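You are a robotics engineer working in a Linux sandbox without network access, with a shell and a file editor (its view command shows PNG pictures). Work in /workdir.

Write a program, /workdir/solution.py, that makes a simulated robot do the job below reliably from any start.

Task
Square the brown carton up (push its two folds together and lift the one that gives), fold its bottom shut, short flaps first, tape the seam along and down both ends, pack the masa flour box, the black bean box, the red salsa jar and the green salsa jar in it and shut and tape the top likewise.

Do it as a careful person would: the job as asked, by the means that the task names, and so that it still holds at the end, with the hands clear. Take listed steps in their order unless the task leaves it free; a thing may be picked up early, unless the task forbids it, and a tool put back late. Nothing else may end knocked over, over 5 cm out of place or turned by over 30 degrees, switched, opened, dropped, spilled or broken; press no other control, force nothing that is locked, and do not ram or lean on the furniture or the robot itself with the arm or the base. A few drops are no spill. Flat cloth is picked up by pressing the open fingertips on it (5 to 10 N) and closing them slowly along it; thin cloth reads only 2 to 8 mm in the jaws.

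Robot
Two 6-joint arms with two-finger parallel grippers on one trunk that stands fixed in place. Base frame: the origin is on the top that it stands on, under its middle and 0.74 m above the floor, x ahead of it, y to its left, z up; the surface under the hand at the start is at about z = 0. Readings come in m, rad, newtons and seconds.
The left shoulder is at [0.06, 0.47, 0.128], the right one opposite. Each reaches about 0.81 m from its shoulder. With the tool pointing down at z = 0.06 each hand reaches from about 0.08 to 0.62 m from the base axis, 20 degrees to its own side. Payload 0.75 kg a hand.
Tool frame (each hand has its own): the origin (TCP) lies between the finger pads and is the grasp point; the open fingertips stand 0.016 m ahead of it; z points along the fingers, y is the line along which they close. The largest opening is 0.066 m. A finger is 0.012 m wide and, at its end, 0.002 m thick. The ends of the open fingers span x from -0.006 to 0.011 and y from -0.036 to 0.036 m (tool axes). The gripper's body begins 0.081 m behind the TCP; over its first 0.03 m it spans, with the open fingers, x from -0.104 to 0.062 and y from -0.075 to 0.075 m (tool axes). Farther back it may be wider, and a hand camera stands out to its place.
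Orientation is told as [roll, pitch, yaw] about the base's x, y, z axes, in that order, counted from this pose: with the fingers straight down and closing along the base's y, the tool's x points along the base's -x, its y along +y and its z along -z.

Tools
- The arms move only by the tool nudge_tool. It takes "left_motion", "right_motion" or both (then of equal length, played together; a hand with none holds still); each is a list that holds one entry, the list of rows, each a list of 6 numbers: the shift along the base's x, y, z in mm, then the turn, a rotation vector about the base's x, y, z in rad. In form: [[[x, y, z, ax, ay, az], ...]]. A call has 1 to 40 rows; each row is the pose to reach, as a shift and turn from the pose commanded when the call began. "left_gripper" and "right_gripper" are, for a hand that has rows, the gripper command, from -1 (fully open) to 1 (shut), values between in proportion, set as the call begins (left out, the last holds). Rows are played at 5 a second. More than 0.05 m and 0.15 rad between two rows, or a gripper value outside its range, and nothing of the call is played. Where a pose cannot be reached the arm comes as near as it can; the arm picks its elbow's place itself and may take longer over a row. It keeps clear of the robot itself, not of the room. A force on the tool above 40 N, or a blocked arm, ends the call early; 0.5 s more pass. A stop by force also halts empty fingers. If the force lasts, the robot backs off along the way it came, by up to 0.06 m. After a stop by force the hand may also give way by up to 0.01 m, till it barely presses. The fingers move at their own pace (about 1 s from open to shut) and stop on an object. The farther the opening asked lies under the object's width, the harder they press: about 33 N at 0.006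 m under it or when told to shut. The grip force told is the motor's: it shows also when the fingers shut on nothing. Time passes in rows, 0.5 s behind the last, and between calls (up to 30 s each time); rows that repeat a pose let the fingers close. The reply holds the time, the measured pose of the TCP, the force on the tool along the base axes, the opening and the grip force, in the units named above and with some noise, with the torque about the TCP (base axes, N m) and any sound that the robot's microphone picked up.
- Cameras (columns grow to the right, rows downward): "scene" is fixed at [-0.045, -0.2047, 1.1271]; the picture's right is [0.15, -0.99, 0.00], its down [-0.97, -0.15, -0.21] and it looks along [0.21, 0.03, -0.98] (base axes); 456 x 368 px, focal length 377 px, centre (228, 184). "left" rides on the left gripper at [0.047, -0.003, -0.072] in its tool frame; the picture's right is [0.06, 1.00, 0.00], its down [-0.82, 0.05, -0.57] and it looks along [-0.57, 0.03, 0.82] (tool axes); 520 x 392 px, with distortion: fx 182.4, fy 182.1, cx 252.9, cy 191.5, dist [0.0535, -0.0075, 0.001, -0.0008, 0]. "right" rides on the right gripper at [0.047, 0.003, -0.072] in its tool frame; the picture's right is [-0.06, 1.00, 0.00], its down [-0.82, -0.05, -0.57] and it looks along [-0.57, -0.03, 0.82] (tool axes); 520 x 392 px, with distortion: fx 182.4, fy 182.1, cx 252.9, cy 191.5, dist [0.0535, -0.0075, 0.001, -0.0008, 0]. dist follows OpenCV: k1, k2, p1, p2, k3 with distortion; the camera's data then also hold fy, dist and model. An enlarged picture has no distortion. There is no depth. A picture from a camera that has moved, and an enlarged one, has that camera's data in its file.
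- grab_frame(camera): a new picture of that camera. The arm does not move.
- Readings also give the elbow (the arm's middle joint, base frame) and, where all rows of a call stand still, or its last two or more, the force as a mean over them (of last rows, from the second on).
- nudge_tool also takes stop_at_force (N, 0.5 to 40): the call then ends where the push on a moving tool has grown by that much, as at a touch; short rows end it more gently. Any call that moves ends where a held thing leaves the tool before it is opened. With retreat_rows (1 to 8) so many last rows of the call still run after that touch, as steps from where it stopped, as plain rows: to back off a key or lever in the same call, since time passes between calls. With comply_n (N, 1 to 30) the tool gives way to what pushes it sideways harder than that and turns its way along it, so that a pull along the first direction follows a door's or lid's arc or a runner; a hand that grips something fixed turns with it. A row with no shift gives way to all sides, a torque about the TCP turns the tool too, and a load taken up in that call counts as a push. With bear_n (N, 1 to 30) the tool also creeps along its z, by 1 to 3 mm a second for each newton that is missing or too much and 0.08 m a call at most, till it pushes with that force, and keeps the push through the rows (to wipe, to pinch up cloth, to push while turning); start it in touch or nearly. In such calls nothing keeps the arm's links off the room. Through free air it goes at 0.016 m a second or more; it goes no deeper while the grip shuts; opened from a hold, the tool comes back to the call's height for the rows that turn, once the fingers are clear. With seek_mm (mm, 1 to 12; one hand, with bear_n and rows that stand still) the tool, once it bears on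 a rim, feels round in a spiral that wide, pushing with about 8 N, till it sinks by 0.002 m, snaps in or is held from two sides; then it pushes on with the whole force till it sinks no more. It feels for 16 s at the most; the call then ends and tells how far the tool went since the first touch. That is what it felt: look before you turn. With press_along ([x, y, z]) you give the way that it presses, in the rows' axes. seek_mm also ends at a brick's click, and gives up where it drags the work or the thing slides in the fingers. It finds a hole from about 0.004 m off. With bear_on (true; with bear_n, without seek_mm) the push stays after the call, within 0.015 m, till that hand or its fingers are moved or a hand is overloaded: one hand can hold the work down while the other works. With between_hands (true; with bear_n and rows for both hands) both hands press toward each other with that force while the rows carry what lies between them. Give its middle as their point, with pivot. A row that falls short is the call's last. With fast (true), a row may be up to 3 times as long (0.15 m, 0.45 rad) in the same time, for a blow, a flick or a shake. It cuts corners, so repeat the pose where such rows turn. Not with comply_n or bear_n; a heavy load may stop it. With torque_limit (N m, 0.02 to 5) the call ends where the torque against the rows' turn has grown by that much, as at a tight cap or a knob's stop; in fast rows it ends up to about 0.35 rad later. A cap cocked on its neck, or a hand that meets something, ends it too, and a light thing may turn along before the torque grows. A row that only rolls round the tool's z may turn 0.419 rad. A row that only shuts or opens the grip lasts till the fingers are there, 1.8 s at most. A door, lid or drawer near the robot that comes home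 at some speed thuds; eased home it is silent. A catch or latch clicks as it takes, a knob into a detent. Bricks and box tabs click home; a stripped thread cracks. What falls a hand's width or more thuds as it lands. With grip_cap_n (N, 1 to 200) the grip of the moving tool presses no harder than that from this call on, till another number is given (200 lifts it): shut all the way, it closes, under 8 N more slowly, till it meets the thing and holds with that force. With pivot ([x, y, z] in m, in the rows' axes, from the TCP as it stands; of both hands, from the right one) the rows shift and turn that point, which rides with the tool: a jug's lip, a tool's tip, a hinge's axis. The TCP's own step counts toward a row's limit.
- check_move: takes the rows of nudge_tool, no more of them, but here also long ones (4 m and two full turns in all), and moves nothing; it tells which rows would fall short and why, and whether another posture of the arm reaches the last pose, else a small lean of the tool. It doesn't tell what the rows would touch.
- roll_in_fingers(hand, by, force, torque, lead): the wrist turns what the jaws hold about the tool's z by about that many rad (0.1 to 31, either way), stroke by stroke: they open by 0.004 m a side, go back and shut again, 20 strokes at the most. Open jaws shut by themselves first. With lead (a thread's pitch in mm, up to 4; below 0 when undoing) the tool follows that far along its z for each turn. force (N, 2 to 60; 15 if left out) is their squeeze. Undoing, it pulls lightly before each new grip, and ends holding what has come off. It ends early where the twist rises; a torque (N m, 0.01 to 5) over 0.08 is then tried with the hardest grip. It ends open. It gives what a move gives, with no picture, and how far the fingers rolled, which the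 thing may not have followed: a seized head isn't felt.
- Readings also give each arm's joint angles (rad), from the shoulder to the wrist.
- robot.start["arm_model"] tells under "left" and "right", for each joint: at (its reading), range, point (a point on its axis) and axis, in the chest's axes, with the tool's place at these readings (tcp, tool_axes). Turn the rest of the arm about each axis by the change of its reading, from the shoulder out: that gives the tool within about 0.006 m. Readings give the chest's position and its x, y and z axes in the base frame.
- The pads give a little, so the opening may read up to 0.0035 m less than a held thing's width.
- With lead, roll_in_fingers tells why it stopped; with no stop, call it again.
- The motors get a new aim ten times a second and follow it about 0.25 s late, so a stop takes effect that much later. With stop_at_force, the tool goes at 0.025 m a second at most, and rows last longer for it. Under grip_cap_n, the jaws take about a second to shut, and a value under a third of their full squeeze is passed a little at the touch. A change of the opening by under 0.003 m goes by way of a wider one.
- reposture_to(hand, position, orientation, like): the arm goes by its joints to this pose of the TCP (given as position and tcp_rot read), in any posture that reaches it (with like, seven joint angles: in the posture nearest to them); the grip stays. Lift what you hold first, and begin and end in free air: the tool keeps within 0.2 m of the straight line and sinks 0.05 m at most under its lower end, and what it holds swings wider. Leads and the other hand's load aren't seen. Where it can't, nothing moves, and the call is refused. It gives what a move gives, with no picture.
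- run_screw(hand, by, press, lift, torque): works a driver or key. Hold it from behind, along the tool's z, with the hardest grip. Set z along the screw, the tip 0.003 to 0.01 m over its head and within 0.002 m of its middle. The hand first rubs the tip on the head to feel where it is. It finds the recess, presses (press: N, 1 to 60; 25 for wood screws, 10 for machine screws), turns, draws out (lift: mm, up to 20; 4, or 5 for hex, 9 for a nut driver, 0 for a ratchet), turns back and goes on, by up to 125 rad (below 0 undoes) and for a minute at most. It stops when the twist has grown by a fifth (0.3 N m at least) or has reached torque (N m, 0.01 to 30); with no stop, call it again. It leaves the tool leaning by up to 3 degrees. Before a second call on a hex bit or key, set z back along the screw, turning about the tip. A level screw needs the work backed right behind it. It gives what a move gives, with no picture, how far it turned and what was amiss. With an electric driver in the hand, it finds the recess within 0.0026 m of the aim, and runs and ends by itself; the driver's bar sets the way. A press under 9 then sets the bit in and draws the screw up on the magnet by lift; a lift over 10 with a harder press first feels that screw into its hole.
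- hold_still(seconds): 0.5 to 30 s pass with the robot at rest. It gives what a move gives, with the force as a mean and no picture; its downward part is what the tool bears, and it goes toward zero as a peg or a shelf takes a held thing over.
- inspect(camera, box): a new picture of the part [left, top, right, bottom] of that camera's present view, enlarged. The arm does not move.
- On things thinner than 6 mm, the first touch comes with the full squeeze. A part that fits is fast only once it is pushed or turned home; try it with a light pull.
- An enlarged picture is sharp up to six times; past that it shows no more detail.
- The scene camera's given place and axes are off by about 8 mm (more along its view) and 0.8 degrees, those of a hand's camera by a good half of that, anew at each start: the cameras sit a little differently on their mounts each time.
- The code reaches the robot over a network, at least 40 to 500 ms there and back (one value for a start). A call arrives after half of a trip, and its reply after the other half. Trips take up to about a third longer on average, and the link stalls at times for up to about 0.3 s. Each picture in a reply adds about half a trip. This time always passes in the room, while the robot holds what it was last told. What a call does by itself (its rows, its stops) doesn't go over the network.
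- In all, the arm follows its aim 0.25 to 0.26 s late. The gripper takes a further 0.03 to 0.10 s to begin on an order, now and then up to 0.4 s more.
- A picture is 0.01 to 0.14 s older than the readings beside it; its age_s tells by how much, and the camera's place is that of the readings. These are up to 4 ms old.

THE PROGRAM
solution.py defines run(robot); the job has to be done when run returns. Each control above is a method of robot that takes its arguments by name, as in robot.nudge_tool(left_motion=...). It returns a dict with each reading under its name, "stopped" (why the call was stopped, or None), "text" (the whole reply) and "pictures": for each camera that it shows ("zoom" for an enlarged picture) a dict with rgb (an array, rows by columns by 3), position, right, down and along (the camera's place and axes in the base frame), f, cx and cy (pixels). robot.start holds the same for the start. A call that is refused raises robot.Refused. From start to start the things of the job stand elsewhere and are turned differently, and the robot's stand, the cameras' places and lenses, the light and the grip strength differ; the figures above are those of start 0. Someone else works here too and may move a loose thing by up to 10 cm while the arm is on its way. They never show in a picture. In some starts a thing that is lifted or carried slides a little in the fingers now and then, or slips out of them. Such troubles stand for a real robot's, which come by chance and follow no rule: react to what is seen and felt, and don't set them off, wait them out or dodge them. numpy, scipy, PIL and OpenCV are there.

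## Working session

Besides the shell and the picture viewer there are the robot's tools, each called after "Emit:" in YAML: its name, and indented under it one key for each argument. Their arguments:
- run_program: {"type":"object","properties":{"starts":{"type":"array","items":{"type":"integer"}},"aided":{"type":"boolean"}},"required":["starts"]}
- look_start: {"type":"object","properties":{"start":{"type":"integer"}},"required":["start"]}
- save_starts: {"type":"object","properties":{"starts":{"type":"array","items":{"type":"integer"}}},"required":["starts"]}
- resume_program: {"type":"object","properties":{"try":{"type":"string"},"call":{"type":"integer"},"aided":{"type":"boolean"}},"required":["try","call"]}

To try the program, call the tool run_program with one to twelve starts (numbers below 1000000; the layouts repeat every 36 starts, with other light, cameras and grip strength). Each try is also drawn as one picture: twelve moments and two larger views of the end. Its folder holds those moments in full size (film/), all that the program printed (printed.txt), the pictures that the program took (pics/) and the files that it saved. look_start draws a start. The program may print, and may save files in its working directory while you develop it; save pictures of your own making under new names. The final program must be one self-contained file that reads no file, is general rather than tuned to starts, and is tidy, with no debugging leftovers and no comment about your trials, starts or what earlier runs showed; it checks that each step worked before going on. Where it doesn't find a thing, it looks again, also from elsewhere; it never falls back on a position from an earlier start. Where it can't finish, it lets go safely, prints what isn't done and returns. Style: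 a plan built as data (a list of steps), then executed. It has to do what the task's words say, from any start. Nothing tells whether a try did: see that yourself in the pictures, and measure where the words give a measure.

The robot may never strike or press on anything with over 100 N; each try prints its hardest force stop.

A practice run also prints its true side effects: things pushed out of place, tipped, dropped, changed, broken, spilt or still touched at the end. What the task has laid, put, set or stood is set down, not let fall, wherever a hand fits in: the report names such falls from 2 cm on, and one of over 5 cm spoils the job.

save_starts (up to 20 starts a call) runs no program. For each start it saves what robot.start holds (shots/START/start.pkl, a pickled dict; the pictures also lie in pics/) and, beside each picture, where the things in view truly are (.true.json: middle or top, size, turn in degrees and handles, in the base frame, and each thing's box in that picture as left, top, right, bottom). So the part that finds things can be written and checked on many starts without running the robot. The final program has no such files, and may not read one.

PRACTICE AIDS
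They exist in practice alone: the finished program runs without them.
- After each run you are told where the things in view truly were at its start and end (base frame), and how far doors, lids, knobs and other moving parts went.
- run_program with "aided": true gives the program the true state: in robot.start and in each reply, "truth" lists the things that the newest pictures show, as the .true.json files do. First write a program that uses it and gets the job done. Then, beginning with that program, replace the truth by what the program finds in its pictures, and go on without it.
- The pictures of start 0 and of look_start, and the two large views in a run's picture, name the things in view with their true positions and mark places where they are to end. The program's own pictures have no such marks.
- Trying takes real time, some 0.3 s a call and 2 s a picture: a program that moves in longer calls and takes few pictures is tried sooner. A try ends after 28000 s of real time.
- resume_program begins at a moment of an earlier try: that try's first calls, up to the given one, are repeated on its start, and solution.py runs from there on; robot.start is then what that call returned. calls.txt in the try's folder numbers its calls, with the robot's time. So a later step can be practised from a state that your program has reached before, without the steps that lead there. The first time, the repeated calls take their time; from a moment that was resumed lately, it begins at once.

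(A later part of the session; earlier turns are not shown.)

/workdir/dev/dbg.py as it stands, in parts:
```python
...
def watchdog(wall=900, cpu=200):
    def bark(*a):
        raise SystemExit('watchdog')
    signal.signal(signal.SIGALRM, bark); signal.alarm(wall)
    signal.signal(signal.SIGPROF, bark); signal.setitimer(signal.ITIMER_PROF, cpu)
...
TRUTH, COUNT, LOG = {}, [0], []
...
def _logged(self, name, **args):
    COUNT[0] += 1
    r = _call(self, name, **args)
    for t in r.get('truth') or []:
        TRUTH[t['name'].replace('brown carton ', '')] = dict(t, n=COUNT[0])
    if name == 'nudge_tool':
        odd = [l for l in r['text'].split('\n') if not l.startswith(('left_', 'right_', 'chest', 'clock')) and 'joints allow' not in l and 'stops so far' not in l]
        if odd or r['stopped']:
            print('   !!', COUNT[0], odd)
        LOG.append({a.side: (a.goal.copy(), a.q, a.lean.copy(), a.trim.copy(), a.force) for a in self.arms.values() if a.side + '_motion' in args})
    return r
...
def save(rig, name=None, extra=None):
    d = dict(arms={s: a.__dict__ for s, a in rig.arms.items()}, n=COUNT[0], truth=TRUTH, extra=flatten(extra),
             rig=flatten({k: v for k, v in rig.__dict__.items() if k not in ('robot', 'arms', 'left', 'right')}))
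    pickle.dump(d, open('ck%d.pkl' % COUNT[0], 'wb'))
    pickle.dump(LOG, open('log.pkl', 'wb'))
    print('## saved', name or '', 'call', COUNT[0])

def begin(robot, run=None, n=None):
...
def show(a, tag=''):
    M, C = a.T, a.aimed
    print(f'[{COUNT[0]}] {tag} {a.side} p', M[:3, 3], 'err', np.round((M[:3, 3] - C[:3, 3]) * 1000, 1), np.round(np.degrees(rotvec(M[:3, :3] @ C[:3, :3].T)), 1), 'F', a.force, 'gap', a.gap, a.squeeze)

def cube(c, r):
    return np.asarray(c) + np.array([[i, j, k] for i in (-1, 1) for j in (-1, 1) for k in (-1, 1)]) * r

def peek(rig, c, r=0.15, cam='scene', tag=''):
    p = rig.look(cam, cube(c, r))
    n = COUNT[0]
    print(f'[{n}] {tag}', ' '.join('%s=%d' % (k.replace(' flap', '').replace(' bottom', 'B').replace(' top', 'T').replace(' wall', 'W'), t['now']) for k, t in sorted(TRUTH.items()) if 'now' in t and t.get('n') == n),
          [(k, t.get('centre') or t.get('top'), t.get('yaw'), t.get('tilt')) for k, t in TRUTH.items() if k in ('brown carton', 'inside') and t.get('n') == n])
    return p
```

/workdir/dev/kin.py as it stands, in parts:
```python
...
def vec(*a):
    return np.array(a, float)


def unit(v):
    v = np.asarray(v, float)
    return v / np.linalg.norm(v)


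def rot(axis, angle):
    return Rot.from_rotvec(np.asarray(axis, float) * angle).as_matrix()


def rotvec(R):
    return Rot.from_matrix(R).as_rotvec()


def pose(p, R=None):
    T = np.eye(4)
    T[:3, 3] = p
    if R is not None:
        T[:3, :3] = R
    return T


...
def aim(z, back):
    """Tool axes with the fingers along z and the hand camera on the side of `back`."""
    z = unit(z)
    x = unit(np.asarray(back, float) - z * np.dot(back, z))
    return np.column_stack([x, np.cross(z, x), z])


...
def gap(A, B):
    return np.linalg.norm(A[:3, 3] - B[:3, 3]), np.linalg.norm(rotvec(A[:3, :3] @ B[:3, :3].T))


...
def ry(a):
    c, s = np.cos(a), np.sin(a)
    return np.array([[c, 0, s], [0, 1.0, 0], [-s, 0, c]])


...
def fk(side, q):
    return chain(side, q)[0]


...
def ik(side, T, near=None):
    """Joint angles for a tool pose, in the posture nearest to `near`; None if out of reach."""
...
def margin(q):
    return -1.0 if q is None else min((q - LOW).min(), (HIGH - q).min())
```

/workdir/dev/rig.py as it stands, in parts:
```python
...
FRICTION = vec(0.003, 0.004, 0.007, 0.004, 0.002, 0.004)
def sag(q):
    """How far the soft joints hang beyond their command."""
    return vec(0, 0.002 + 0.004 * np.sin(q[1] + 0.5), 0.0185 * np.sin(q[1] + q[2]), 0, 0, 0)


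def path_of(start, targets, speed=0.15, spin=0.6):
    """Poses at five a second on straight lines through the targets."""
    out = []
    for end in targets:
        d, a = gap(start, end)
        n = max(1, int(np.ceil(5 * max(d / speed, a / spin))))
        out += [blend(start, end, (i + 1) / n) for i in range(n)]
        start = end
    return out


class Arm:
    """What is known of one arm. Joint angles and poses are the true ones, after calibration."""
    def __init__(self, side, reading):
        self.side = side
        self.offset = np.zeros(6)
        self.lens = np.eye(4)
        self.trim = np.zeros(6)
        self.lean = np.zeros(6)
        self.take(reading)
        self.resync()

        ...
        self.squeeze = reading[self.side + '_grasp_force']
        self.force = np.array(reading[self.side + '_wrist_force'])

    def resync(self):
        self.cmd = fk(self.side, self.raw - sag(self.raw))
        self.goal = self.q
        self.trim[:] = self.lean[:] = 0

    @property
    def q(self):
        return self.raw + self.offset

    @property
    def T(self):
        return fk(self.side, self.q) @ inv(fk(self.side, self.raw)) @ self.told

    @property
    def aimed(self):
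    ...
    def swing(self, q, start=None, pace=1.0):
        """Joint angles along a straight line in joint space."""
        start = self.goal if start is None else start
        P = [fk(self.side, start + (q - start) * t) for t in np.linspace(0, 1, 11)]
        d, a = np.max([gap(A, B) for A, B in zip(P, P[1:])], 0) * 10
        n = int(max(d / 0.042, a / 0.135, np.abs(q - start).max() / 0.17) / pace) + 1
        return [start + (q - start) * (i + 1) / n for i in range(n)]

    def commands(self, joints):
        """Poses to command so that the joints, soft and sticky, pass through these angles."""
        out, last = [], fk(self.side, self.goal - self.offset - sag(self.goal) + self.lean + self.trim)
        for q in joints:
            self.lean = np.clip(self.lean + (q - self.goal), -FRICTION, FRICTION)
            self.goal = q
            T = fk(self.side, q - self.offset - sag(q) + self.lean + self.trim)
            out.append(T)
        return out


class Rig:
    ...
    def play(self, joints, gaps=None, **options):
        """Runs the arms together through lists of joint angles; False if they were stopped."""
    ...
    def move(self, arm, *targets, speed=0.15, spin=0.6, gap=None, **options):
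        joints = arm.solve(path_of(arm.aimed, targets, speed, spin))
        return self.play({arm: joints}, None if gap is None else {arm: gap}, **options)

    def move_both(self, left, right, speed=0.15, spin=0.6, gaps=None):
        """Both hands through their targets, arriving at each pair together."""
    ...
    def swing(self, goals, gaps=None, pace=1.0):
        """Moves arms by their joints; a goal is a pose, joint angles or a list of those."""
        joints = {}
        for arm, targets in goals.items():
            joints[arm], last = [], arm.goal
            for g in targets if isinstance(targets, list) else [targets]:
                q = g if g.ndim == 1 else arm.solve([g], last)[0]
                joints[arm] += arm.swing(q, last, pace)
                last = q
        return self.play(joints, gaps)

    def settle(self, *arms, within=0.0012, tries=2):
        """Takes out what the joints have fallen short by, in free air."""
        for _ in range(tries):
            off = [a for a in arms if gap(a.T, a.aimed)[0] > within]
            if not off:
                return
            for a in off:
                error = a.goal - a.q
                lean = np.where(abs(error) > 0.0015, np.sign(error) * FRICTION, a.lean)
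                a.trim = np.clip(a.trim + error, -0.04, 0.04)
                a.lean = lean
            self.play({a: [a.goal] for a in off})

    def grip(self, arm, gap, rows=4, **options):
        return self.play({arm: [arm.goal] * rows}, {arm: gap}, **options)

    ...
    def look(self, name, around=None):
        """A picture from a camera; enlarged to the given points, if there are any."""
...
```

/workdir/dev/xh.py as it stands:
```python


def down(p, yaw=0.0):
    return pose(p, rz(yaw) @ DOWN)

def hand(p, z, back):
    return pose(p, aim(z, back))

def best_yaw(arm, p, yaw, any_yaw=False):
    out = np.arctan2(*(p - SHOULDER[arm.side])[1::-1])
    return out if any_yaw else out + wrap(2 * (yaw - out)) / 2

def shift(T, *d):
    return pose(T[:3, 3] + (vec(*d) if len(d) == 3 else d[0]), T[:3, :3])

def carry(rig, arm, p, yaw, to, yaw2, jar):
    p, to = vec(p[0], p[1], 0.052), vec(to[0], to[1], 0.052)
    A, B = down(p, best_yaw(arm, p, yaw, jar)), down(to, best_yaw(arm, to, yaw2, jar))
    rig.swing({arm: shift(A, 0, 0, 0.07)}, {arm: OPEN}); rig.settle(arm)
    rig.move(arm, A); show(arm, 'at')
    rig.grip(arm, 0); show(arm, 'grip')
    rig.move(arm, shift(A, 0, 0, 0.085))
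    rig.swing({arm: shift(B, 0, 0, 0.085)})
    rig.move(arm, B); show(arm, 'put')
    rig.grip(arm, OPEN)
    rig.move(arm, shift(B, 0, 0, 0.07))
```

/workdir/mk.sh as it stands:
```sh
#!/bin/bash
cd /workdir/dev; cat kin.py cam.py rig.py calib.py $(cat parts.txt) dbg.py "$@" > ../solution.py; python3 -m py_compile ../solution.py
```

View /workdir/tmp/m.png

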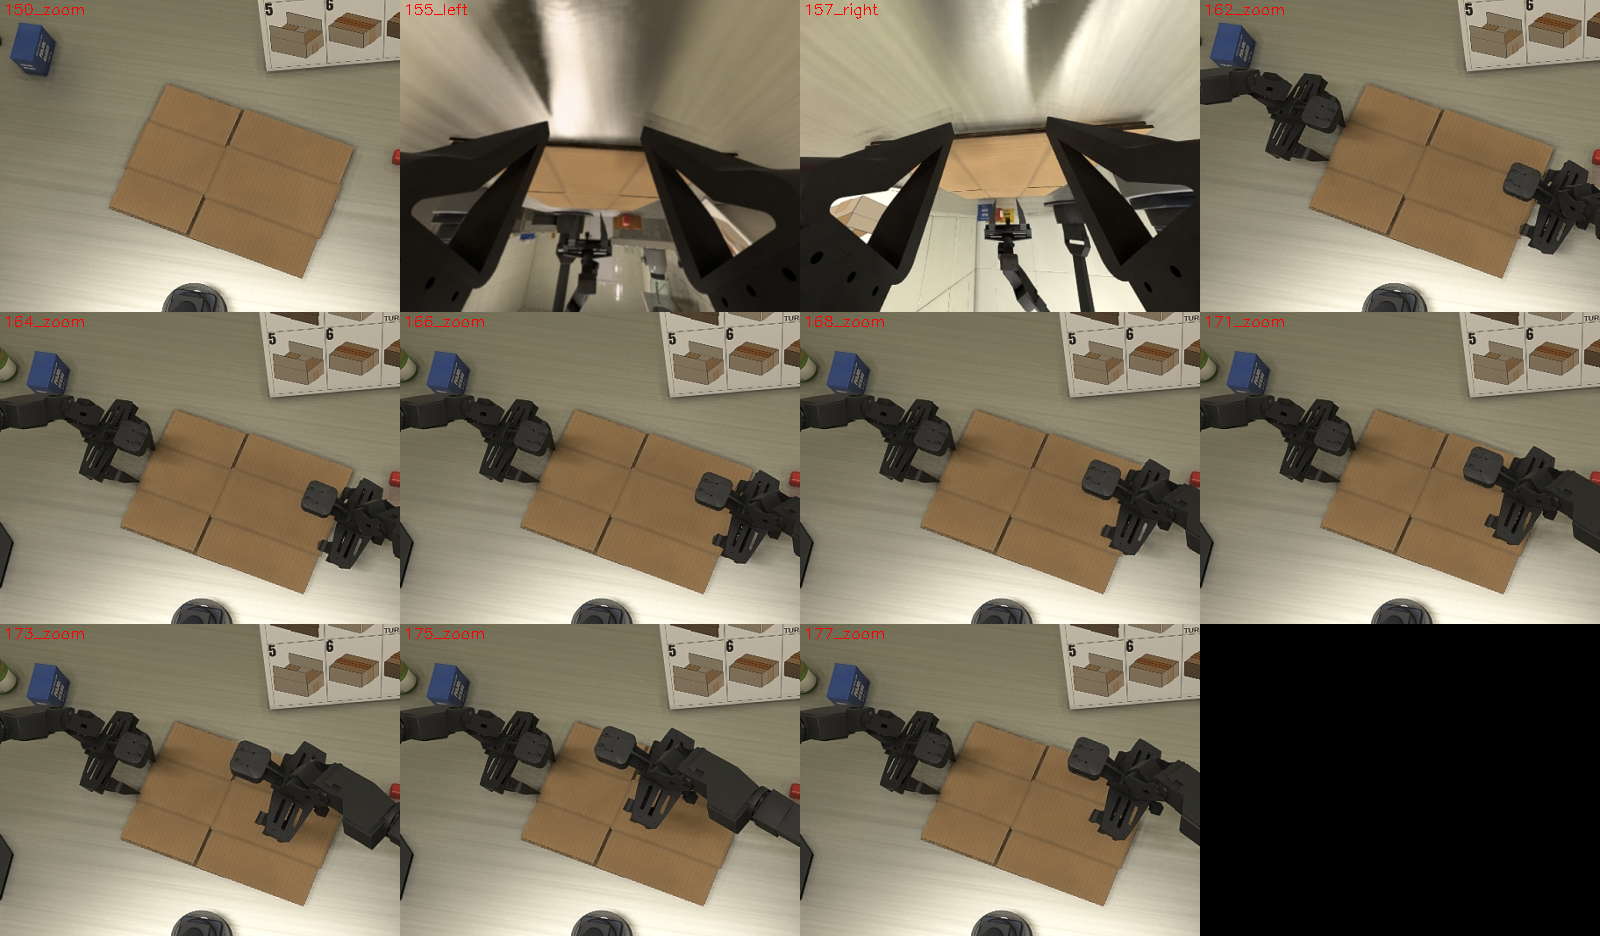

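```bash
cd /workdir/dev; python3 - <<'E'
s=open('rig.py').read()
s=s.replace("        self.trim = np.zeros(6)\n","").replace("self.trim[:] = self.lean[:] = 0","self.lean[:] = 0")
s=s.replace("""        out, last = [], fk(self.side, self.goal - self.offset - sag(self.goal) + self.lean + self.trim)
""","        out = []\n").replace("""            T = fk(self.side, q - self.offset - sag(q) + self.lean + self.trim)
            out.append(T)
""","""            out.append(fk(self.side, q - self.offset - sag(q) + self.lean))
""")
s=s.replace("""    @property
    def q(self):""","""    def learn(self, share):
        \"\"\"In free air, what the tool lies off its aim is an error in the record of the command.\"\"\"
        now, aimed = self.T, self.aimed
        turn = rot(rotvec(now[:3, :3] @ aimed[:3, :3].T), share)
        self.cmd = pose(self.cmd[:3, 3] + share * (now - aimed)[:3, 3], turn @ self.cmd[:3, :3])

    @property
    def q(self):""")
s=s.replace("""        return self.play(joints, gaps)

    def settle""","""        done = self.play(joints, gaps)
        for arm in goals:
            arm.learn(0.8 if gap(arm.T, arm.aimed)[0] > 0.006 else 0.3)
        return done

    def settle""")
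s=s.replace("""                lean = np.where(abs(error) > 0.0015, np.sign(error) * FRICTION, a.lean)
                a.trim = np.clip(a.trim + error, -0.04, 0.04)
                a.lean = lean
""","""                a.lean = np.where(abs(error) > 0.0015, np.sign(error) * FRICTION, a.lean)
                a.learn(1.0)
""")
open('rig.py','w').write(s)
s=open('dbg.py').read()
s=s.replace("a.trim.copy()","0")
open('dbg.py','w').write(s)
E
cat >> xh.py <<'E'

def tip(p, R):
    return pose(p - R[:, 2] * 0.016, R)
E
cat > e4.py <<'E'
def run(robot):
    watchdog(600)
    rig, _ = begin(robot, 9, 118)
    L, R = rig.left, rig.right
    w = TRUTH['back wall']; u = np.cross(w['axis'], Z); u = unit(u * np.sign(u[1])); rf = np.array(w['pivot']) * vec(1, 1, 0); lf = rf + 0.36 * u
    RL, RR = aim(-u * 0.5 - Z, u), aim(u * 0.5 - Z, -u)
    rig.swing({L: tip(lf + 0.025 * u + 0.05 * Z, RL), R: tip(rf - 0.025 * u + 0.05 * Z, RR)}); rig.settle(L, R)
    rig.move_both([tip(lf + 0.025 * u + 0.007 * Z, RL)], [tip(rf - 0.025 * u + 0.007 * Z, RR)]); rig.settle(L, R); show(L); show(R)
    for d in (0.012, 0.006, 0.002, -0.002):
        rig.move_both([tip(lf + d * u + 0.007 * Z, RL)], [tip(rf - d * u + 0.007 * Z, RR)]); show(L); show(R)
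    peek(rig, (0.25, 0, 0), 0.2)
    save(rig)
    hinge = rf + 0.15 * u
    for a in (8, 20, 35, 50, 70, 90):
        a = np.radians(a)
        rig.move(R, tip(hinge + 0.146 * (-u * np.cos(a) + Z * np.sin(a)) + 0.005 * Z, RR), speed=0.05); show(R)
        peek(rig, (0.25, 0, 0.05), 0.2)
    rig.move(R, shift(R.aimed, 0, -0.1, 0.0), speed=0.05)
    peek(rig, (0.25, 0, 0.05), 0.2)
E
../mk.sh xh.py e4.py
```

```text
(no output)
```

Emit:
resume_program:
  try: "009_start0"
  call: 118
  aided: true

```text
start 0: the program ran to its end; ended at 269 s after 25 calls; force stops 1, the hardest at 41 N; side effects: none; picture: runs/010_start0/film.png
truly, at the start (base frame, m): masa flour box middle [0.235, 0.176, 0.038], turned 149.0 degrees; brown carton inside top [0.012, -0.191, 0.079], turned -89.0 degrees; black bean box middle [0.312, -0.132, 0.033], turned 86.0 degrees; red salsa jar middle [0.41, 0.084, 0.036], turned 130.0 degrees; green salsa jar middle [0.223, -0.033, 0.036], turned 179.0 degrees; red tape gun middle [0.328, -0.435, 0.029], turned -87.0 degrees; brown carton back top flap middle [0.147, -0.339, 0.011], turned to 0.0 degrees (shut 90.0, open 0.0); brown carton back wall middle [0.058, -0.34, 0.011], turned to 178.0 degrees (shut 90.0, open 0.0); brown carton front top flap middle [0.145, -0.189, 0.002], turned to 0.0 degrees (shut 90.0, open 0.0); brown carton left top flap middle [0.141, -0.159, 0.008], turned to 0.0 degrees (shut 90.0, open 0.0); brown carton back bottom flap middle [-0.031, -0.341, 0.011], turned to 0.0 degrees (shut 90.0, open 0.0); carton leaflet middle [0.603, -0.216, 0.133], turned -76.0 degrees; brown carton left wall middle [0.056, -0.16, 0.008], turned to 2.0 degrees (shut 90.0, open 0.0)
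truly, at the end (base frame, m): brown carton middle [0.272, 0.07, 0.002], turned -99.0 degrees; masa flour box middle [0.387, 0.669, 0.038], turned 178.0 degrees; brown carton inside top [0.228, 0.077, 0.079], turned -99.0 degrees; black bean box middle [0.423, 0.371, 0.033], turned -179.0 degrees; red salsa jar middle [0.423, 0.58, 0.036], turned -166.0 degrees; green salsa jar middle [0.437, 0.475, 0.036], turned -109.0 degrees; brown carton left wall middle [0.278, 0.109, 0.04], turned to 27.1 degrees (shut 90.0, open 0.0); brown carton left bottom flap middle [0.194, 0.122, 0.04], turned to 0.0 degrees (shut 90.0, open 0.0); brown carton left top flap middle [0.362, 0.096, 0.04], turned to 0.1 degrees (shut 90.0, open 0.0); brown carton front bottom flap middle [0.184, 0.084, 0.002], turned to 0.1 degrees (shut 90.0, open 0.0); brown carton back wall middle [0.251, -0.062, 0.074], turned to 152.9 degrees (shut 90.0, open 0.0); brown carton right wall middle [0.245, -0.1, 0.036], turned to 27.1 degrees (shut 90.0, open 0.0); brown carton front top flap middle [0.359, 0.057, 0.002], turned to 0.1 degrees (shut 90.0, open 0.0); brown carton right top flap middle [0.329, -0.113, 0.036], turned to 0.1 degrees (shut 90.0, open 0.0); brown carton back top flap middle [0.339, -0.075, 0.074], turned to -0.1 degrees (shut 90.0, open 0.0); brown carton right bottom flap middle [0.161, -0.087, 0.036], turned to -0.0 degrees (shut 90.0, open 0.0)
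truly, parts that move: brown carton back top flap turns from 90 (shut) to 0 (open) degrees: 0 at the start, -0.1 to 0 on the way, -0.1 at the end; brown carton back wall turns from 90 (shut) to 0 (open) degrees: 178 at the start, 104 to 178 on the way, 152.9 at the end; brown carton front top flap turns from 90 (shut) to 0 (open) degrees: 0 at the start, 0 to 0.1 on the way, 0.1 at the end; brown carton left top flap turns from 90 (shut) to 0 (open) degrees: 0 at the start, 0 to 0.4 on the way, 0.1 at the end; brown carton back bottom flap turns from 90 (shut) to 0 (open) degrees: 0 at the start, 0 to 0 on the way, 0 at the end; brown carton left wall turns from 90 (shut) to 0 (open) degrees: 2 at the start, 2 to 76 on the way, 27.1 at the end; brown carton right wall turns from 90 (shut) to 0 (open) degrees: 2 at the start, 2 to 76 on the way, 27.1 at the end; brown carton front bottom flap turns from 90 (shut) to 0 (open) degrees: 0 at the start, 0 to 0.1 on the way, 0.1 at the end
 p [ 0.2135 -0.1966  0.0206] err [-0.7 -1.5 -0.7] [-0.2  0.2 -0.1] F [ -4.2 -10.    5.2] gap 0.0659 0.1
[129]  backB=0 backT=0 backW=178 frontB=0 frontT=0 leftB=0 leftT=0 leftW=2 rightW=2 [('brown carton', [0.252, 0.063, 0.002], -98.0, 0), ('inside', [0.208, 0.07, 0.079], -98.0, None)]
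## saved  call 129
[130]  right p [ 0.2122 -0.1953  0.0336] err [-2.6 -3.6 -6.1] [-1.   1.  -0.1] F [-0.1 -5.  -7.1] gap 0.0659 0.1
[131]  backB=0 backT=0 backW=178 frontB=0 frontT=0 leftB=0 leftT=0 leftW=2 rightW=2 [('brown carton', [0.253, 0.063, 0.006], -98.0, 2), ('inside', [0.209, 0.072, 0.082], -98.0, None)]
[132]  right p [ 0.2149 -0.1924  0.061 ] err [-0.9 -8.  -8.3] [-1.7  1.1 -0.1] F [ -1.2 -12.2  -5.6] gap 0.0659 0.0
[133]  backB=0 backT=0 backW=178 frontB=0 frontT=0 leftB=0 leftT=0 leftW=2 rightW=2 [('brown carton', [0.253, 0.064, 0.014], -98.0, 6), ('inside', [0.21, 0.079, 0.09], -98.0, None)]
[134]  right p [ 0.2203 -0.1834  0.091 ] err [  1.8 -16.4 -12.1] [-3.3  1.  -0.2] F [ -3.7 -22.4  -3.1] gap 0.0659 0.0
[135]  backB=0 backW=178 frontB=0 frontT=0 leftB=0 leftT=0 leftW=2 rightB=0 rightT=0 rightW=2 [('brown carton', [0.257, 0.069, 0.022], -98.0, 11), ('inside', [0.215, 0.09, 0.097], -98.0, None)]
[136]  right p [ 0.224  -0.1435  0.1307] err [ 1.7 -1.9 -0.4] [-0.4 -0.  -0. ] F [-2.3 -9.  -1.6] gap 0.0659 0.0
[137]  backB=0 backT=0 backW=130 frontT=0 leftB=0 leftT=0 leftW=49 rightB=0 rightT=0 rightW=49 [('brown carton', [0.256, 0.063, 0.002], -98.0, 0), ('inside', [0.212, 0.069, 0.079], -98.0, None)]
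[138]  right p [ 0.2314 -0.098   0.1582] err [2.5 0.1 1.7] [-0.1  0.   0. ] F [ -2.7 -10.    0.3] gap 0.0659 0.1
[139]  backB=0 backT=0 backW=109 frontT=0 leftB=0 leftT=0 leftW=70 rightB=0 rightT=0 rightW=70 [('brown carton', [0.256, 0.062, 0.002], -98.0, 0), ('inside', [0.212, 0.068, 0.079], -98.0, None)]
   !! 140 ['stopped in row 6 (right hand): the force on the tool passed its limit at 41 N (the readings are from after the stop); the commanded pose is now the measured one']
[140]  right p [ 0.2446 -0.0752  0.163 ] err [0.1 0.3 0.4] [ 0.1  0.1 -0. ] F [2.6 5.9 3.1] gap 0.0659 0.2
[141]  backB=0 backT=0 backW=104 frontB=0 leftB=0 leftT=0 leftW=76 rightB=0 rightT=0 rightW=76 [('brown carton', [0.271, 0.07, 0.002], -99.0, 0), ('inside', [0.227, 0.077, 0.079], -99.0, None)]
[143]  backB=0 backT=0 backW=152 frontB=0 frontT=0 leftB=0 leftT=0 leftW=27 rightB=0 rightW=27 [('brown carton', [0.272, 0.07, 0.002], -99.0, 0), ('inside', [0.228, 0.077, 0.079], -99.0, None)]
```

```bash
cd /workdir; ./mont.py last zoom,left,right 4 400 -8:; head -10 $(ls -d runs/* | tail -1)/printed.txt | cut -c1-250
```

```text
/workdir/runs/010_start0 8
[124]  left p [0.2736 0.198  0.0195] err [-0.2  0.2 -1.8] [0.1 0.3 0.6] F [ 3.2 -3.2 -3.1] gap 0.0655 0.0
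[124]  right p [ 0.2095 -0.2218  0.0205] err [-0.7 -0.  -0.8] [-0.3  0.2  0.3] F [ 0.1 -0.5 -4.2] gap 0.0659 0.1
[125]  left p [0.2703 0.1856 0.0206] err [-1.5  0.7 -0.7] [ 0.1  0.2 -0. ] F [-3.7  5.   0.7] gap 0.0655 0.1
[125]  right p [ 0.2111 -0.2082  0.0213] err [-1.1  0.7  0. ] [-0.1 -0.   0.3] F [-3.4 -6.1  0.2] gap 0.0659 0.1
[126]  left p [0.2701 0.1797 0.0205] err [-0.8  0.7 -0.8] [0.  0.1 0. ] F [-3.2  5.2  2. ] gap 0.0655 0.0
[126]  right p [ 0.2127 -0.2022  0.0211] err [-0.3  0.8 -0.2] [-0.1 -0.1  0.1] F [-2.1 -6.  -0.1] gap 0.0659 0.2
[127]  left p [0.2696 0.1756 0.0205] err [-0.7  0.6 -0.8] [0.  0.1 0.1] F [-3.1  5.1  0.6] gap 0.0655 0.2
[127]  right p [ 0.2134 -0.1979  0.0219] err [-0.2  1.1  0.6] [-0.2 -0.1  0.2] F [-3.  -6.  -0.2] gap 0.0659 0.0
[128]  left p [0.2706 0.174  0.0207] err [ 0.9  2.9 -0.6] [0.1 0.1 0.3] F [-4.9  8.3  3.8] gap 0.0654 0.0
[128]  right p [ 0.2135 -0.1966  0.0206] err [-0.7 -1.5 -0.7] [-0.2  0.2 -0.1] F [ -4.2 -10.    5.2] gap 0.0659 0.1
```

View /workdir/tmp/m.png

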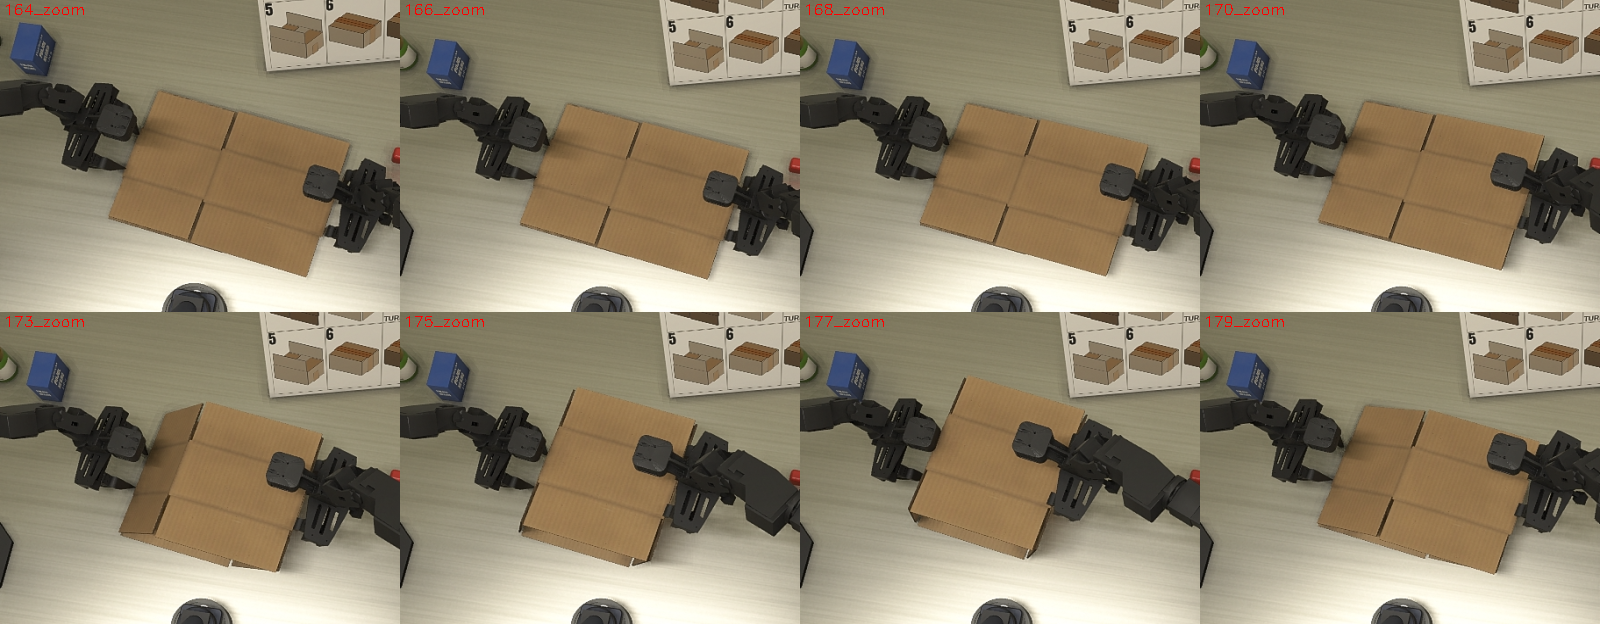

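```bash
cd /workdir/dev
cat > e5.py <<'E'
def run(robot):
    watchdog(600)
    rig, _ = begin(robot, 9, 118)
    L, R = rig.left, rig.right
    rig.look('right')
    g = TRUTH['red tape gun']; print(g)
    yaw = np.radians(g['yaw']); d = vec(np.cos(yaw), np.sin(yaw), 0); h = np.array(g['handles'][0]); c = np.array(g['centre'])
    cams = []
    for p, z, b in ((c + vec(0.02, -0.06, 0.13), vec(-0.5, 0, -1), -X), (c + vec(0.0, -0.12, 0.09), vec(-0.5, 0, -1), -X), (c + vec(0.0, 0.08, 0.1), vec(-0.3, 0, -1), -X)):
        rig.swing({R: [hand(p, z, b)]}); rig.settle(R)
        cams.append(rig.look('right', cube(c, vec(0.06, 0.16, 0.02))))
    A = down(h + d * 0.03 + vec(0, 0, 0.003), best_yaw(R, h, yaw + 0.01))
    print(ik('right', A))
    rig.swing({R: shift(A, 0, 0, 0.07)}); rig.settle(R)
    rig.move(R, A); rig.settle(R); rig.grip(R, 0); show(R)
    rig.move(R, shift(A, 0, 0, 0.03), speed=0.03); show(R)
    cams.append(rig.look('right')); print(TRUTH['red tape gun'])
    rig.move(R, shift(A, 0, 0, 0.10), speed=0.05); show(R)
    cams.append(rig.look('right')); print(TRUTH['red tape gun'])
    peek(rig, c, 0.2)
    save(rig)
    pickle.dump([x.__dict__ for x in cams], open('cams.pkl', 'wb'))
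E
../mk.sh xh.py e5.py
```

```text
(no output)
```

Emit:
resume_program:
  try: "009_start0"
  call: 118
  aided: true

```text
start 0: the program ran to its end; ended at 264 s after 21 calls; force stops 0; side effects: kit gun is still touched; picture: runs/011_start0/film.png
truly, at the start (base frame, m): masa flour box middle [0.235, 0.176, 0.038], turned 149.0 degrees; brown carton inside top [0.012, -0.191, 0.079], turned -89.0 degrees; black bean box middle [0.312, -0.132, 0.033], turned 86.0 degrees; red salsa jar middle [0.41, 0.084, 0.036], turned 130.0 degrees; green salsa jar middle [0.223, -0.033, 0.036], turned 179.0 degrees; red tape gun middle [0.328, -0.435, 0.029], turned -87.0 degrees; brown carton back top flap middle [0.147, -0.339, 0.011], turned to 0.0 degrees (shut 90.0, open 0.0); brown carton back wall middle [0.058, -0.34, 0.011], turned to 178.0 degrees (shut 90.0, open 0.0); brown carton front top flap middle [0.145, -0.189, 0.002], turned to 0.0 degrees (shut 90.0, open 0.0); brown carton left top flap middle [0.141, -0.159, 0.008], turned to 0.0 degrees (shut 90.0, open 0.0); brown carton back bottom flap middle [-0.031, -0.341, 0.011], turned to 0.0 degrees (shut 90.0, open 0.0); carton leaflet middle [0.603, -0.216, 0.133], turned -76.0 degrees; brown carton left wall middle [0.056, -0.16, 0.008], turned to 2.0 degrees (shut 90.0, open 0.0)
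truly, at the end (base frame, m): brown carton middle [0.252, 0.062, 0.002], turned -98.0 degrees; masa flour box middle [0.387, 0.669, 0.038], turned 178.0 degrees; brown carton inside top [0.208, 0.069, 0.079], turned -98.0 degrees; black bean box middle [0.423, 0.371, 0.033], turned -179.0 degrees; red salsa jar middle [0.423, 0.58, 0.036], turned -166.0 degrees; green salsa jar middle [0.437, 0.475, 0.036], turned -109.0 degrees; red tape gun middle [0.334, -0.429, 0.095], turned -92.0 degrees; brown carton back top flap middle [0.318, -0.099, 0.011], turned to -0.1 degrees (shut 90.0, open 0.0); carton leaflet middle [0.603, -0.216, 0.133], turned -76.0 degrees; brown carton back wall middle [0.23, -0.086, 0.011], turned to 178.0 degrees (shut 90.0, open 0.0); brown carton back bottom flap middle [0.142, -0.073, 0.011], turned to 0.0 degrees (shut 90.0, open 0.0); brown carton left bottom flap middle [0.173, 0.104, 0.008], turned to 0.0 degrees (shut 90.0, open 0.0); brown carton left wall middle [0.257, 0.092, 0.008], turned to 2.0 degrees (shut 90.0, open 0.0); brown carton left top flap middle [0.341, 0.079, 0.008], turned to 0.2 degrees (shut 90.0, open 0.0); brown carton front bottom flap middle [0.164, 0.075, 0.002], turned to 0.1 degrees (shut 90.0, open 0.0); brown carton front top flap middle [0.34, 0.049, 0.002], turned to 0.1 degrees (shut 90.0, open 0.0)
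truly, parts that move: brown carton back top flap turns from 90 (shut) to 0 (open) degrees: 0 at the start, -0.1 to 0 on the way, -0.1 at the end; brown carton back wall turns from 90 (shut) to 0 (open) degrees: 178 at the start, 178 to 178 on the way, 178 at the end; brown carton front top flap turns from 90 (shut) to 0 (open) degrees: 0 at the start, 0 to 0.1 on the way, 0.1 at the end; brown carton left top flap turns from 90 (shut) to 0 (open) degrees: 0 at the start, 0 to 0.2 on the way, 0.2 at the end; brown carton back bottom flap turns from 90 (shut) to 0 (open) degrees: 0 at the start, 0 to 0 on the way, 0 at the end; brown carton left wall turns from 90 (shut) to 0 (open) degrees: 2 at the start, 2 to 2 on the way, 2 at the end; brown carton left bottom flap turns from 90 (shut) to 0 (open) degrees: 0 at the start, 0 to 0 on the way, 0 at the end; brown carton right wall turns from 90 (shut) to 0 (open) degrees: 2 at the start, 2 to 2 on the way, 2 at the end
{'name': 'red tape gun', 'centre': [0.334, -0.433, 0.029], 'size': [0.307, 0.125, 0.058], 'yaw': -93.0, 'tilt': 0, 'foot_top_z': [0.0, 0.058], 'handles': [[0.322, -0.339, 0.029]], 'n': 119}
[ 0.3701 -0.0206  2.3094  0.      0.8528 -1.1583]
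[134]  right p [ 0.3185 -0.3694  0.0305] err [-1.9 -0.5 -1.5] [-0.1 -0.1  1.1] F [-2.3 -1.9  1.7] gap 0.0217 32.5
[135]  right p [ 0.3158 -0.3689  0.0562] err [-4.7  0.1 -5.8] [-0.2  0.8  1.1] F [ -0.4  -0.2 -10.2] gap 0.0217 32.9
{'name': 'red tape gun', 'centre': [0.333, -0.434, 0.047], 'size': [0.307, 0.125, 0.058], 'yaw': -91.0, 'tilt': 8, 'foot_top_z': [-0.003, 0.097], 'handles': [[0.317, -0.341, 0.059]], 'n': 136}
[137]  right p [ 0.3172 -0.3678  0.1265] err [-3.2  1.2 -5.5] [-0.   0.8  1.2] F [ 0.7  1.1 -9.5] gap 0.022 33.0
{'name': 'red tape gun', 'centre': [0.334, -0.43, 0.095], 'size': [0.307, 0.125, 0.058], 'yaw': -92.0, 'tilt': 29, 'foot_top_z': [-0.005, 0.195], 'handles': [[0.319, -0.347, 0.14]], 'n': 138}
[139]  backB=0 backT=0 backW=178 frontB=0 leftB=0 leftT=0 leftW=2 rightW=2 [('brown carton', [0.252, 0.062, 0.002], -98.0, 0), ('inside', [0.208, 0.069, 0.079], -98.0, None)]
## saved  call 139
```

```bash
cd /workdir; ./mont.py last zoom,left,right 3 520 -6:
```

```text
/workdir/runs/011_start0 6
```

View /workdir/tmp/m.png

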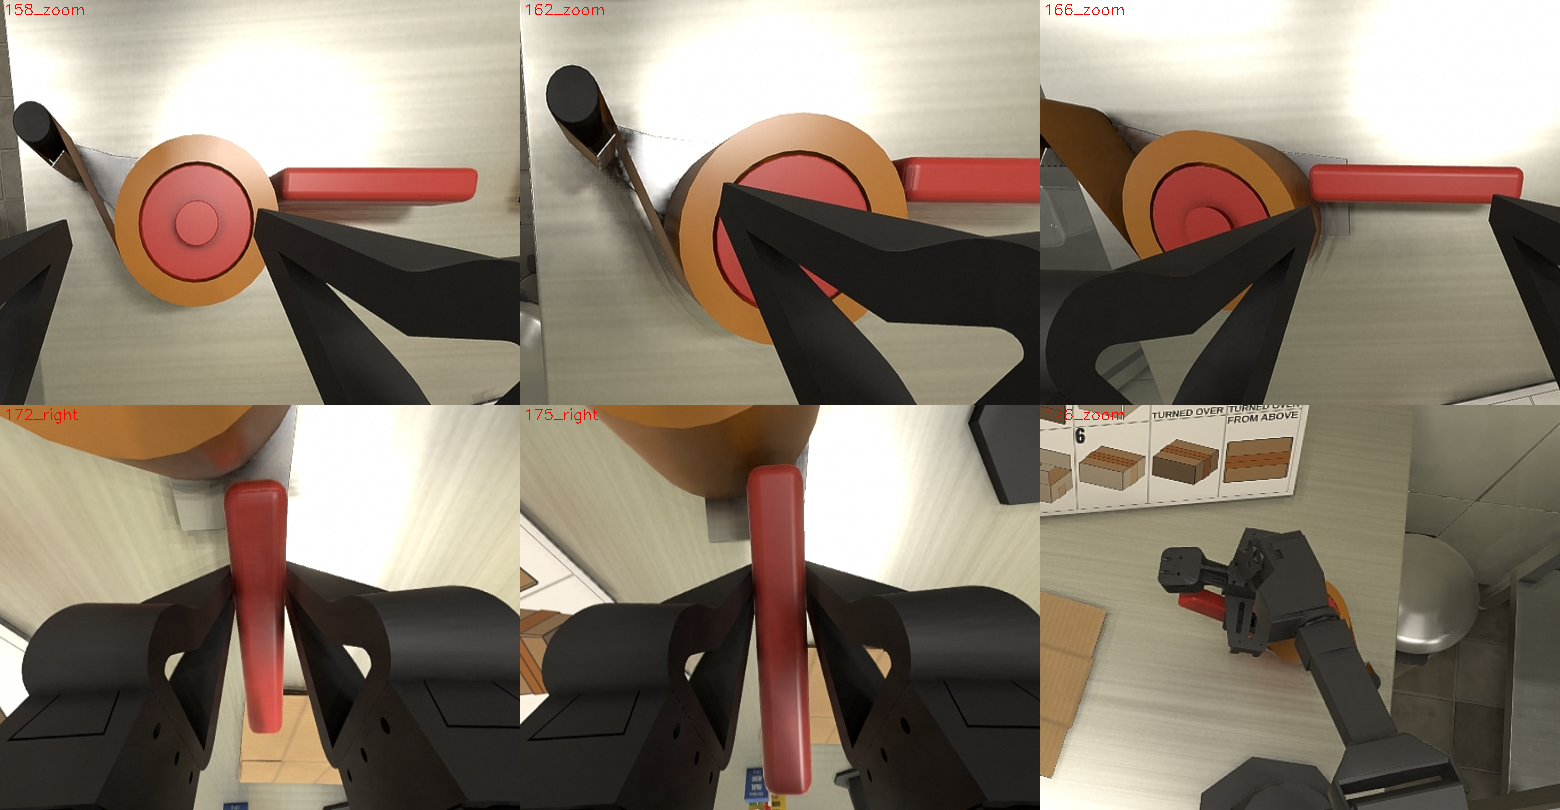

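```bash
cd /workdir/dev; cat > e6.py <<'E'
def camera_pose(rig, arm, eye, target, off, spin=0.0):
    sight = unit(target - eye)
    R = aim(sight, rot(sight, spin) @ unit(-X - 0.3 * Z)) @ ry(0.607 - off)
    return pose(eye - R @ rig.mounts[arm.side][:3, 3], R)

def run(robot):
    watchdog(600)
    rig, _ = begin(robot, 9, 118)
    L, R = rig.left, rig.right
    rig.look('right')
    g = TRUTH['red tape gun']
    yaw = np.radians(g['yaw']); d = vec(np.cos(yaw), np.sin(yaw), 0); n = np.cross(Z, d); c = np.array(g['centre'])
    head = c + 0.13 * d - 0.04 * n
    cams = []
    for eye, spin, r in ((head + vec(0, 0, 0.2), 0, 0.035), (head + vec(0.0, -0.13, 0.13), 1.3, 0.03), (head + vec(0.10, -0.08, 0.13), 2.0, 0.03), (head + vec(-0.07, -0.07, 0.16), 0.6, 0.03), (c + vec(0, 0, 0.26), 0, 0.12)):
        for sg in (1, -1):
            T = camera_pose(rig, R, eye, head if r < 0.1 else c, -0.35, spin * sg)
            q = ik('right', T)
            print(sg, q, T[:3, 3], T[:3, 2])
            if margin(q) > 0.05 and T[2, 3] > 0.09:
                rig.swing({R: [q, q]})
                cams.append(rig.look('right', cube(head if r < 0.1 else c, vec(r, r, 0.025))))
                break
    pickle.dump(([x.__dict__ for x in cams], g), open('cams.pkl', 'wb'))
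E
../mk.sh xh.py e6.py
```

```text
(no output)
```

Emit:
resume_program:
  try: "009_start0"
  call: 118
  aided: true

```text
start 0: the program ran to its end; ended at 249 s after 7 calls; force stops 0; side effects: none; picture: runs/012_start0/film.png
truly, at the start (base frame, m): masa flour box middle [0.235, 0.176, 0.038], turned 149.0 degrees; brown carton inside top [0.012, -0.191, 0.079], turned -89.0 degrees; black bean box middle [0.312, -0.132, 0.033], turned 86.0 degrees; red salsa jar middle [0.41, 0.084, 0.036], turned 130.0 degrees; green salsa jar middle [0.223, -0.033, 0.036], turned 179.0 degrees; red tape gun middle [0.328, -0.435, 0.029], turned -87.0 degrees; brown carton back top flap middle [0.147, -0.339, 0.011], turned to 0.0 degrees (shut 90.0, open 0.0); brown carton back wall middle [0.058, -0.34, 0.011], turned to 178.0 degrees (shut 90.0, open 0.0); brown carton front top flap middle [0.145, -0.189, 0.002], turned to 0.0 degrees (shut 90.0, open 0.0); brown carton left top flap middle [0.141, -0.159, 0.008], turned to 0.0 degrees (shut 90.0, open 0.0); brown carton back bottom flap middle [-0.031, -0.341, 0.011], turned to 0.0 degrees (shut 90.0, open 0.0); carton leaflet middle [0.603, -0.216, 0.133], turned -76.0 degrees; brown carton left wall middle [0.056, -0.16, 0.008], turned to 2.0 degrees (shut 90.0, open 0.0)
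truly, at the end (base frame, m): brown carton middle [0.252, 0.062, 0.002], turned -98.0 degrees; masa flour box middle [0.387, 0.669, 0.038], turned 178.0 degrees; brown carton inside top [0.208, 0.069, 0.079], turned -98.0 degrees; black bean box middle [0.423, 0.371, 0.033], turned -179.0 degrees; red salsa jar middle [0.423, 0.58, 0.036], turned -166.0 degrees; green salsa jar middle [0.437, 0.475, 0.036], turned -109.0 degrees; red tape gun middle [0.334, -0.433, 0.029], turned -93.0 degrees; brown carton left bottom flap middle [0.173, 0.104, 0.008], turned to 0.0 degrees (shut 90.0, open 0.0); brown carton left wall middle [0.257, 0.092, 0.008], turned to 2.0 degrees (shut 90.0, open 0.0); brown carton left top flap middle [0.341, 0.079, 0.008], turned to 0.2 degrees (shut 90.0, open 0.0); brown carton front bottom flap middle [0.164, 0.075, 0.002], turned to 0.1 degrees (shut 90.0, open 0.0); brown carton front top flap middle [0.34, 0.049, 0.002], turned to 0.1 degrees (shut 90.0, open 0.0)
truly, parts that move: brown carton back top flap turns from 90 (shut) to 0 (open) degrees: 0 at the start, 0 to 0 on the way, 0 at the end; brown carton back wall turns from 90 (shut) to 0 (open) degrees: 178 at the start, 178 to 178 on the way, 178 at the end; brown carton front top flap turns from 90 (shut) to 0 (open) degrees: 0 at the start, 0 to 0.1 on the way, 0.1 at the end; brown carton left top flap turns from 90 (shut) to 0 (open) degrees: 0 at the start, 0 to 0.2 on the way, 0.2 at the end; brown carton back bottom flap turns from 90 (shut) to 0 (open) degrees: 0 at the start, 0 to 0 on the way, 0 at the end; brown carton left wall turns from 90 (shut) to 0 (open) degrees: 2 at the start, 2 to 2 on the way, 2 at the end; brown carton left bottom flap turns from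 90 (shut) to 0 (open) degrees: 0 at the start, 0 to 0 on the way, 0 at the end; brown carton right wall turns from 90 (shut) to 0 (open) degrees: 2 at the start, 2 to 2 on the way, 2 at the end
1 [-0.2499  0.1778  1.9124 -0.2226  1.9842 -0.2366] [ 0.2573 -0.562   0.1487] [-0.8175  0.     -0.576 ]
1 [-0.853   0.6867  1.7205  0.4725  2.359  -0.0227] [ 0.2723 -0.6156  0.1206] [-0.3774  0.92    0.1055]
-1 [-0.5686 -0.1167  2.2313 -0.2053  0.9872 -1.9895] [ 0.2867 -0.6552  0.081 ] [-0.0505 -0.1697 -0.9842]
1 [-0.758   0.6328  1.6935  0.7789  2.1368  1.1397] [ 0.3474 -0.5789  0.1151] [-0.175   0.9821 -0.0695]
1 [-0.777   0.1862  2.0218  0.1654  1.8678 -0.5209] [ 0.2219 -0.5851  0.1166] [-0.4574  0.6706 -0.584 ]
1 [0.0874 0.2113 1.6468 0.0909 2.2367 0.1067] [ 0.304  -0.4343  0.2087] [-0.8175  0.     -0.576 ]
-1 [0.0874 0.2113 1.6468 0.0909 2.2367 0.1067] [ 0.304  -0.4343  0.2087] [-0.8175  0.     -0.576 ]
```

```bash
cd /workdir; ./mont.py last zoom 3 520 -5:
```

```text
/workdir/runs/012_start0 4
```

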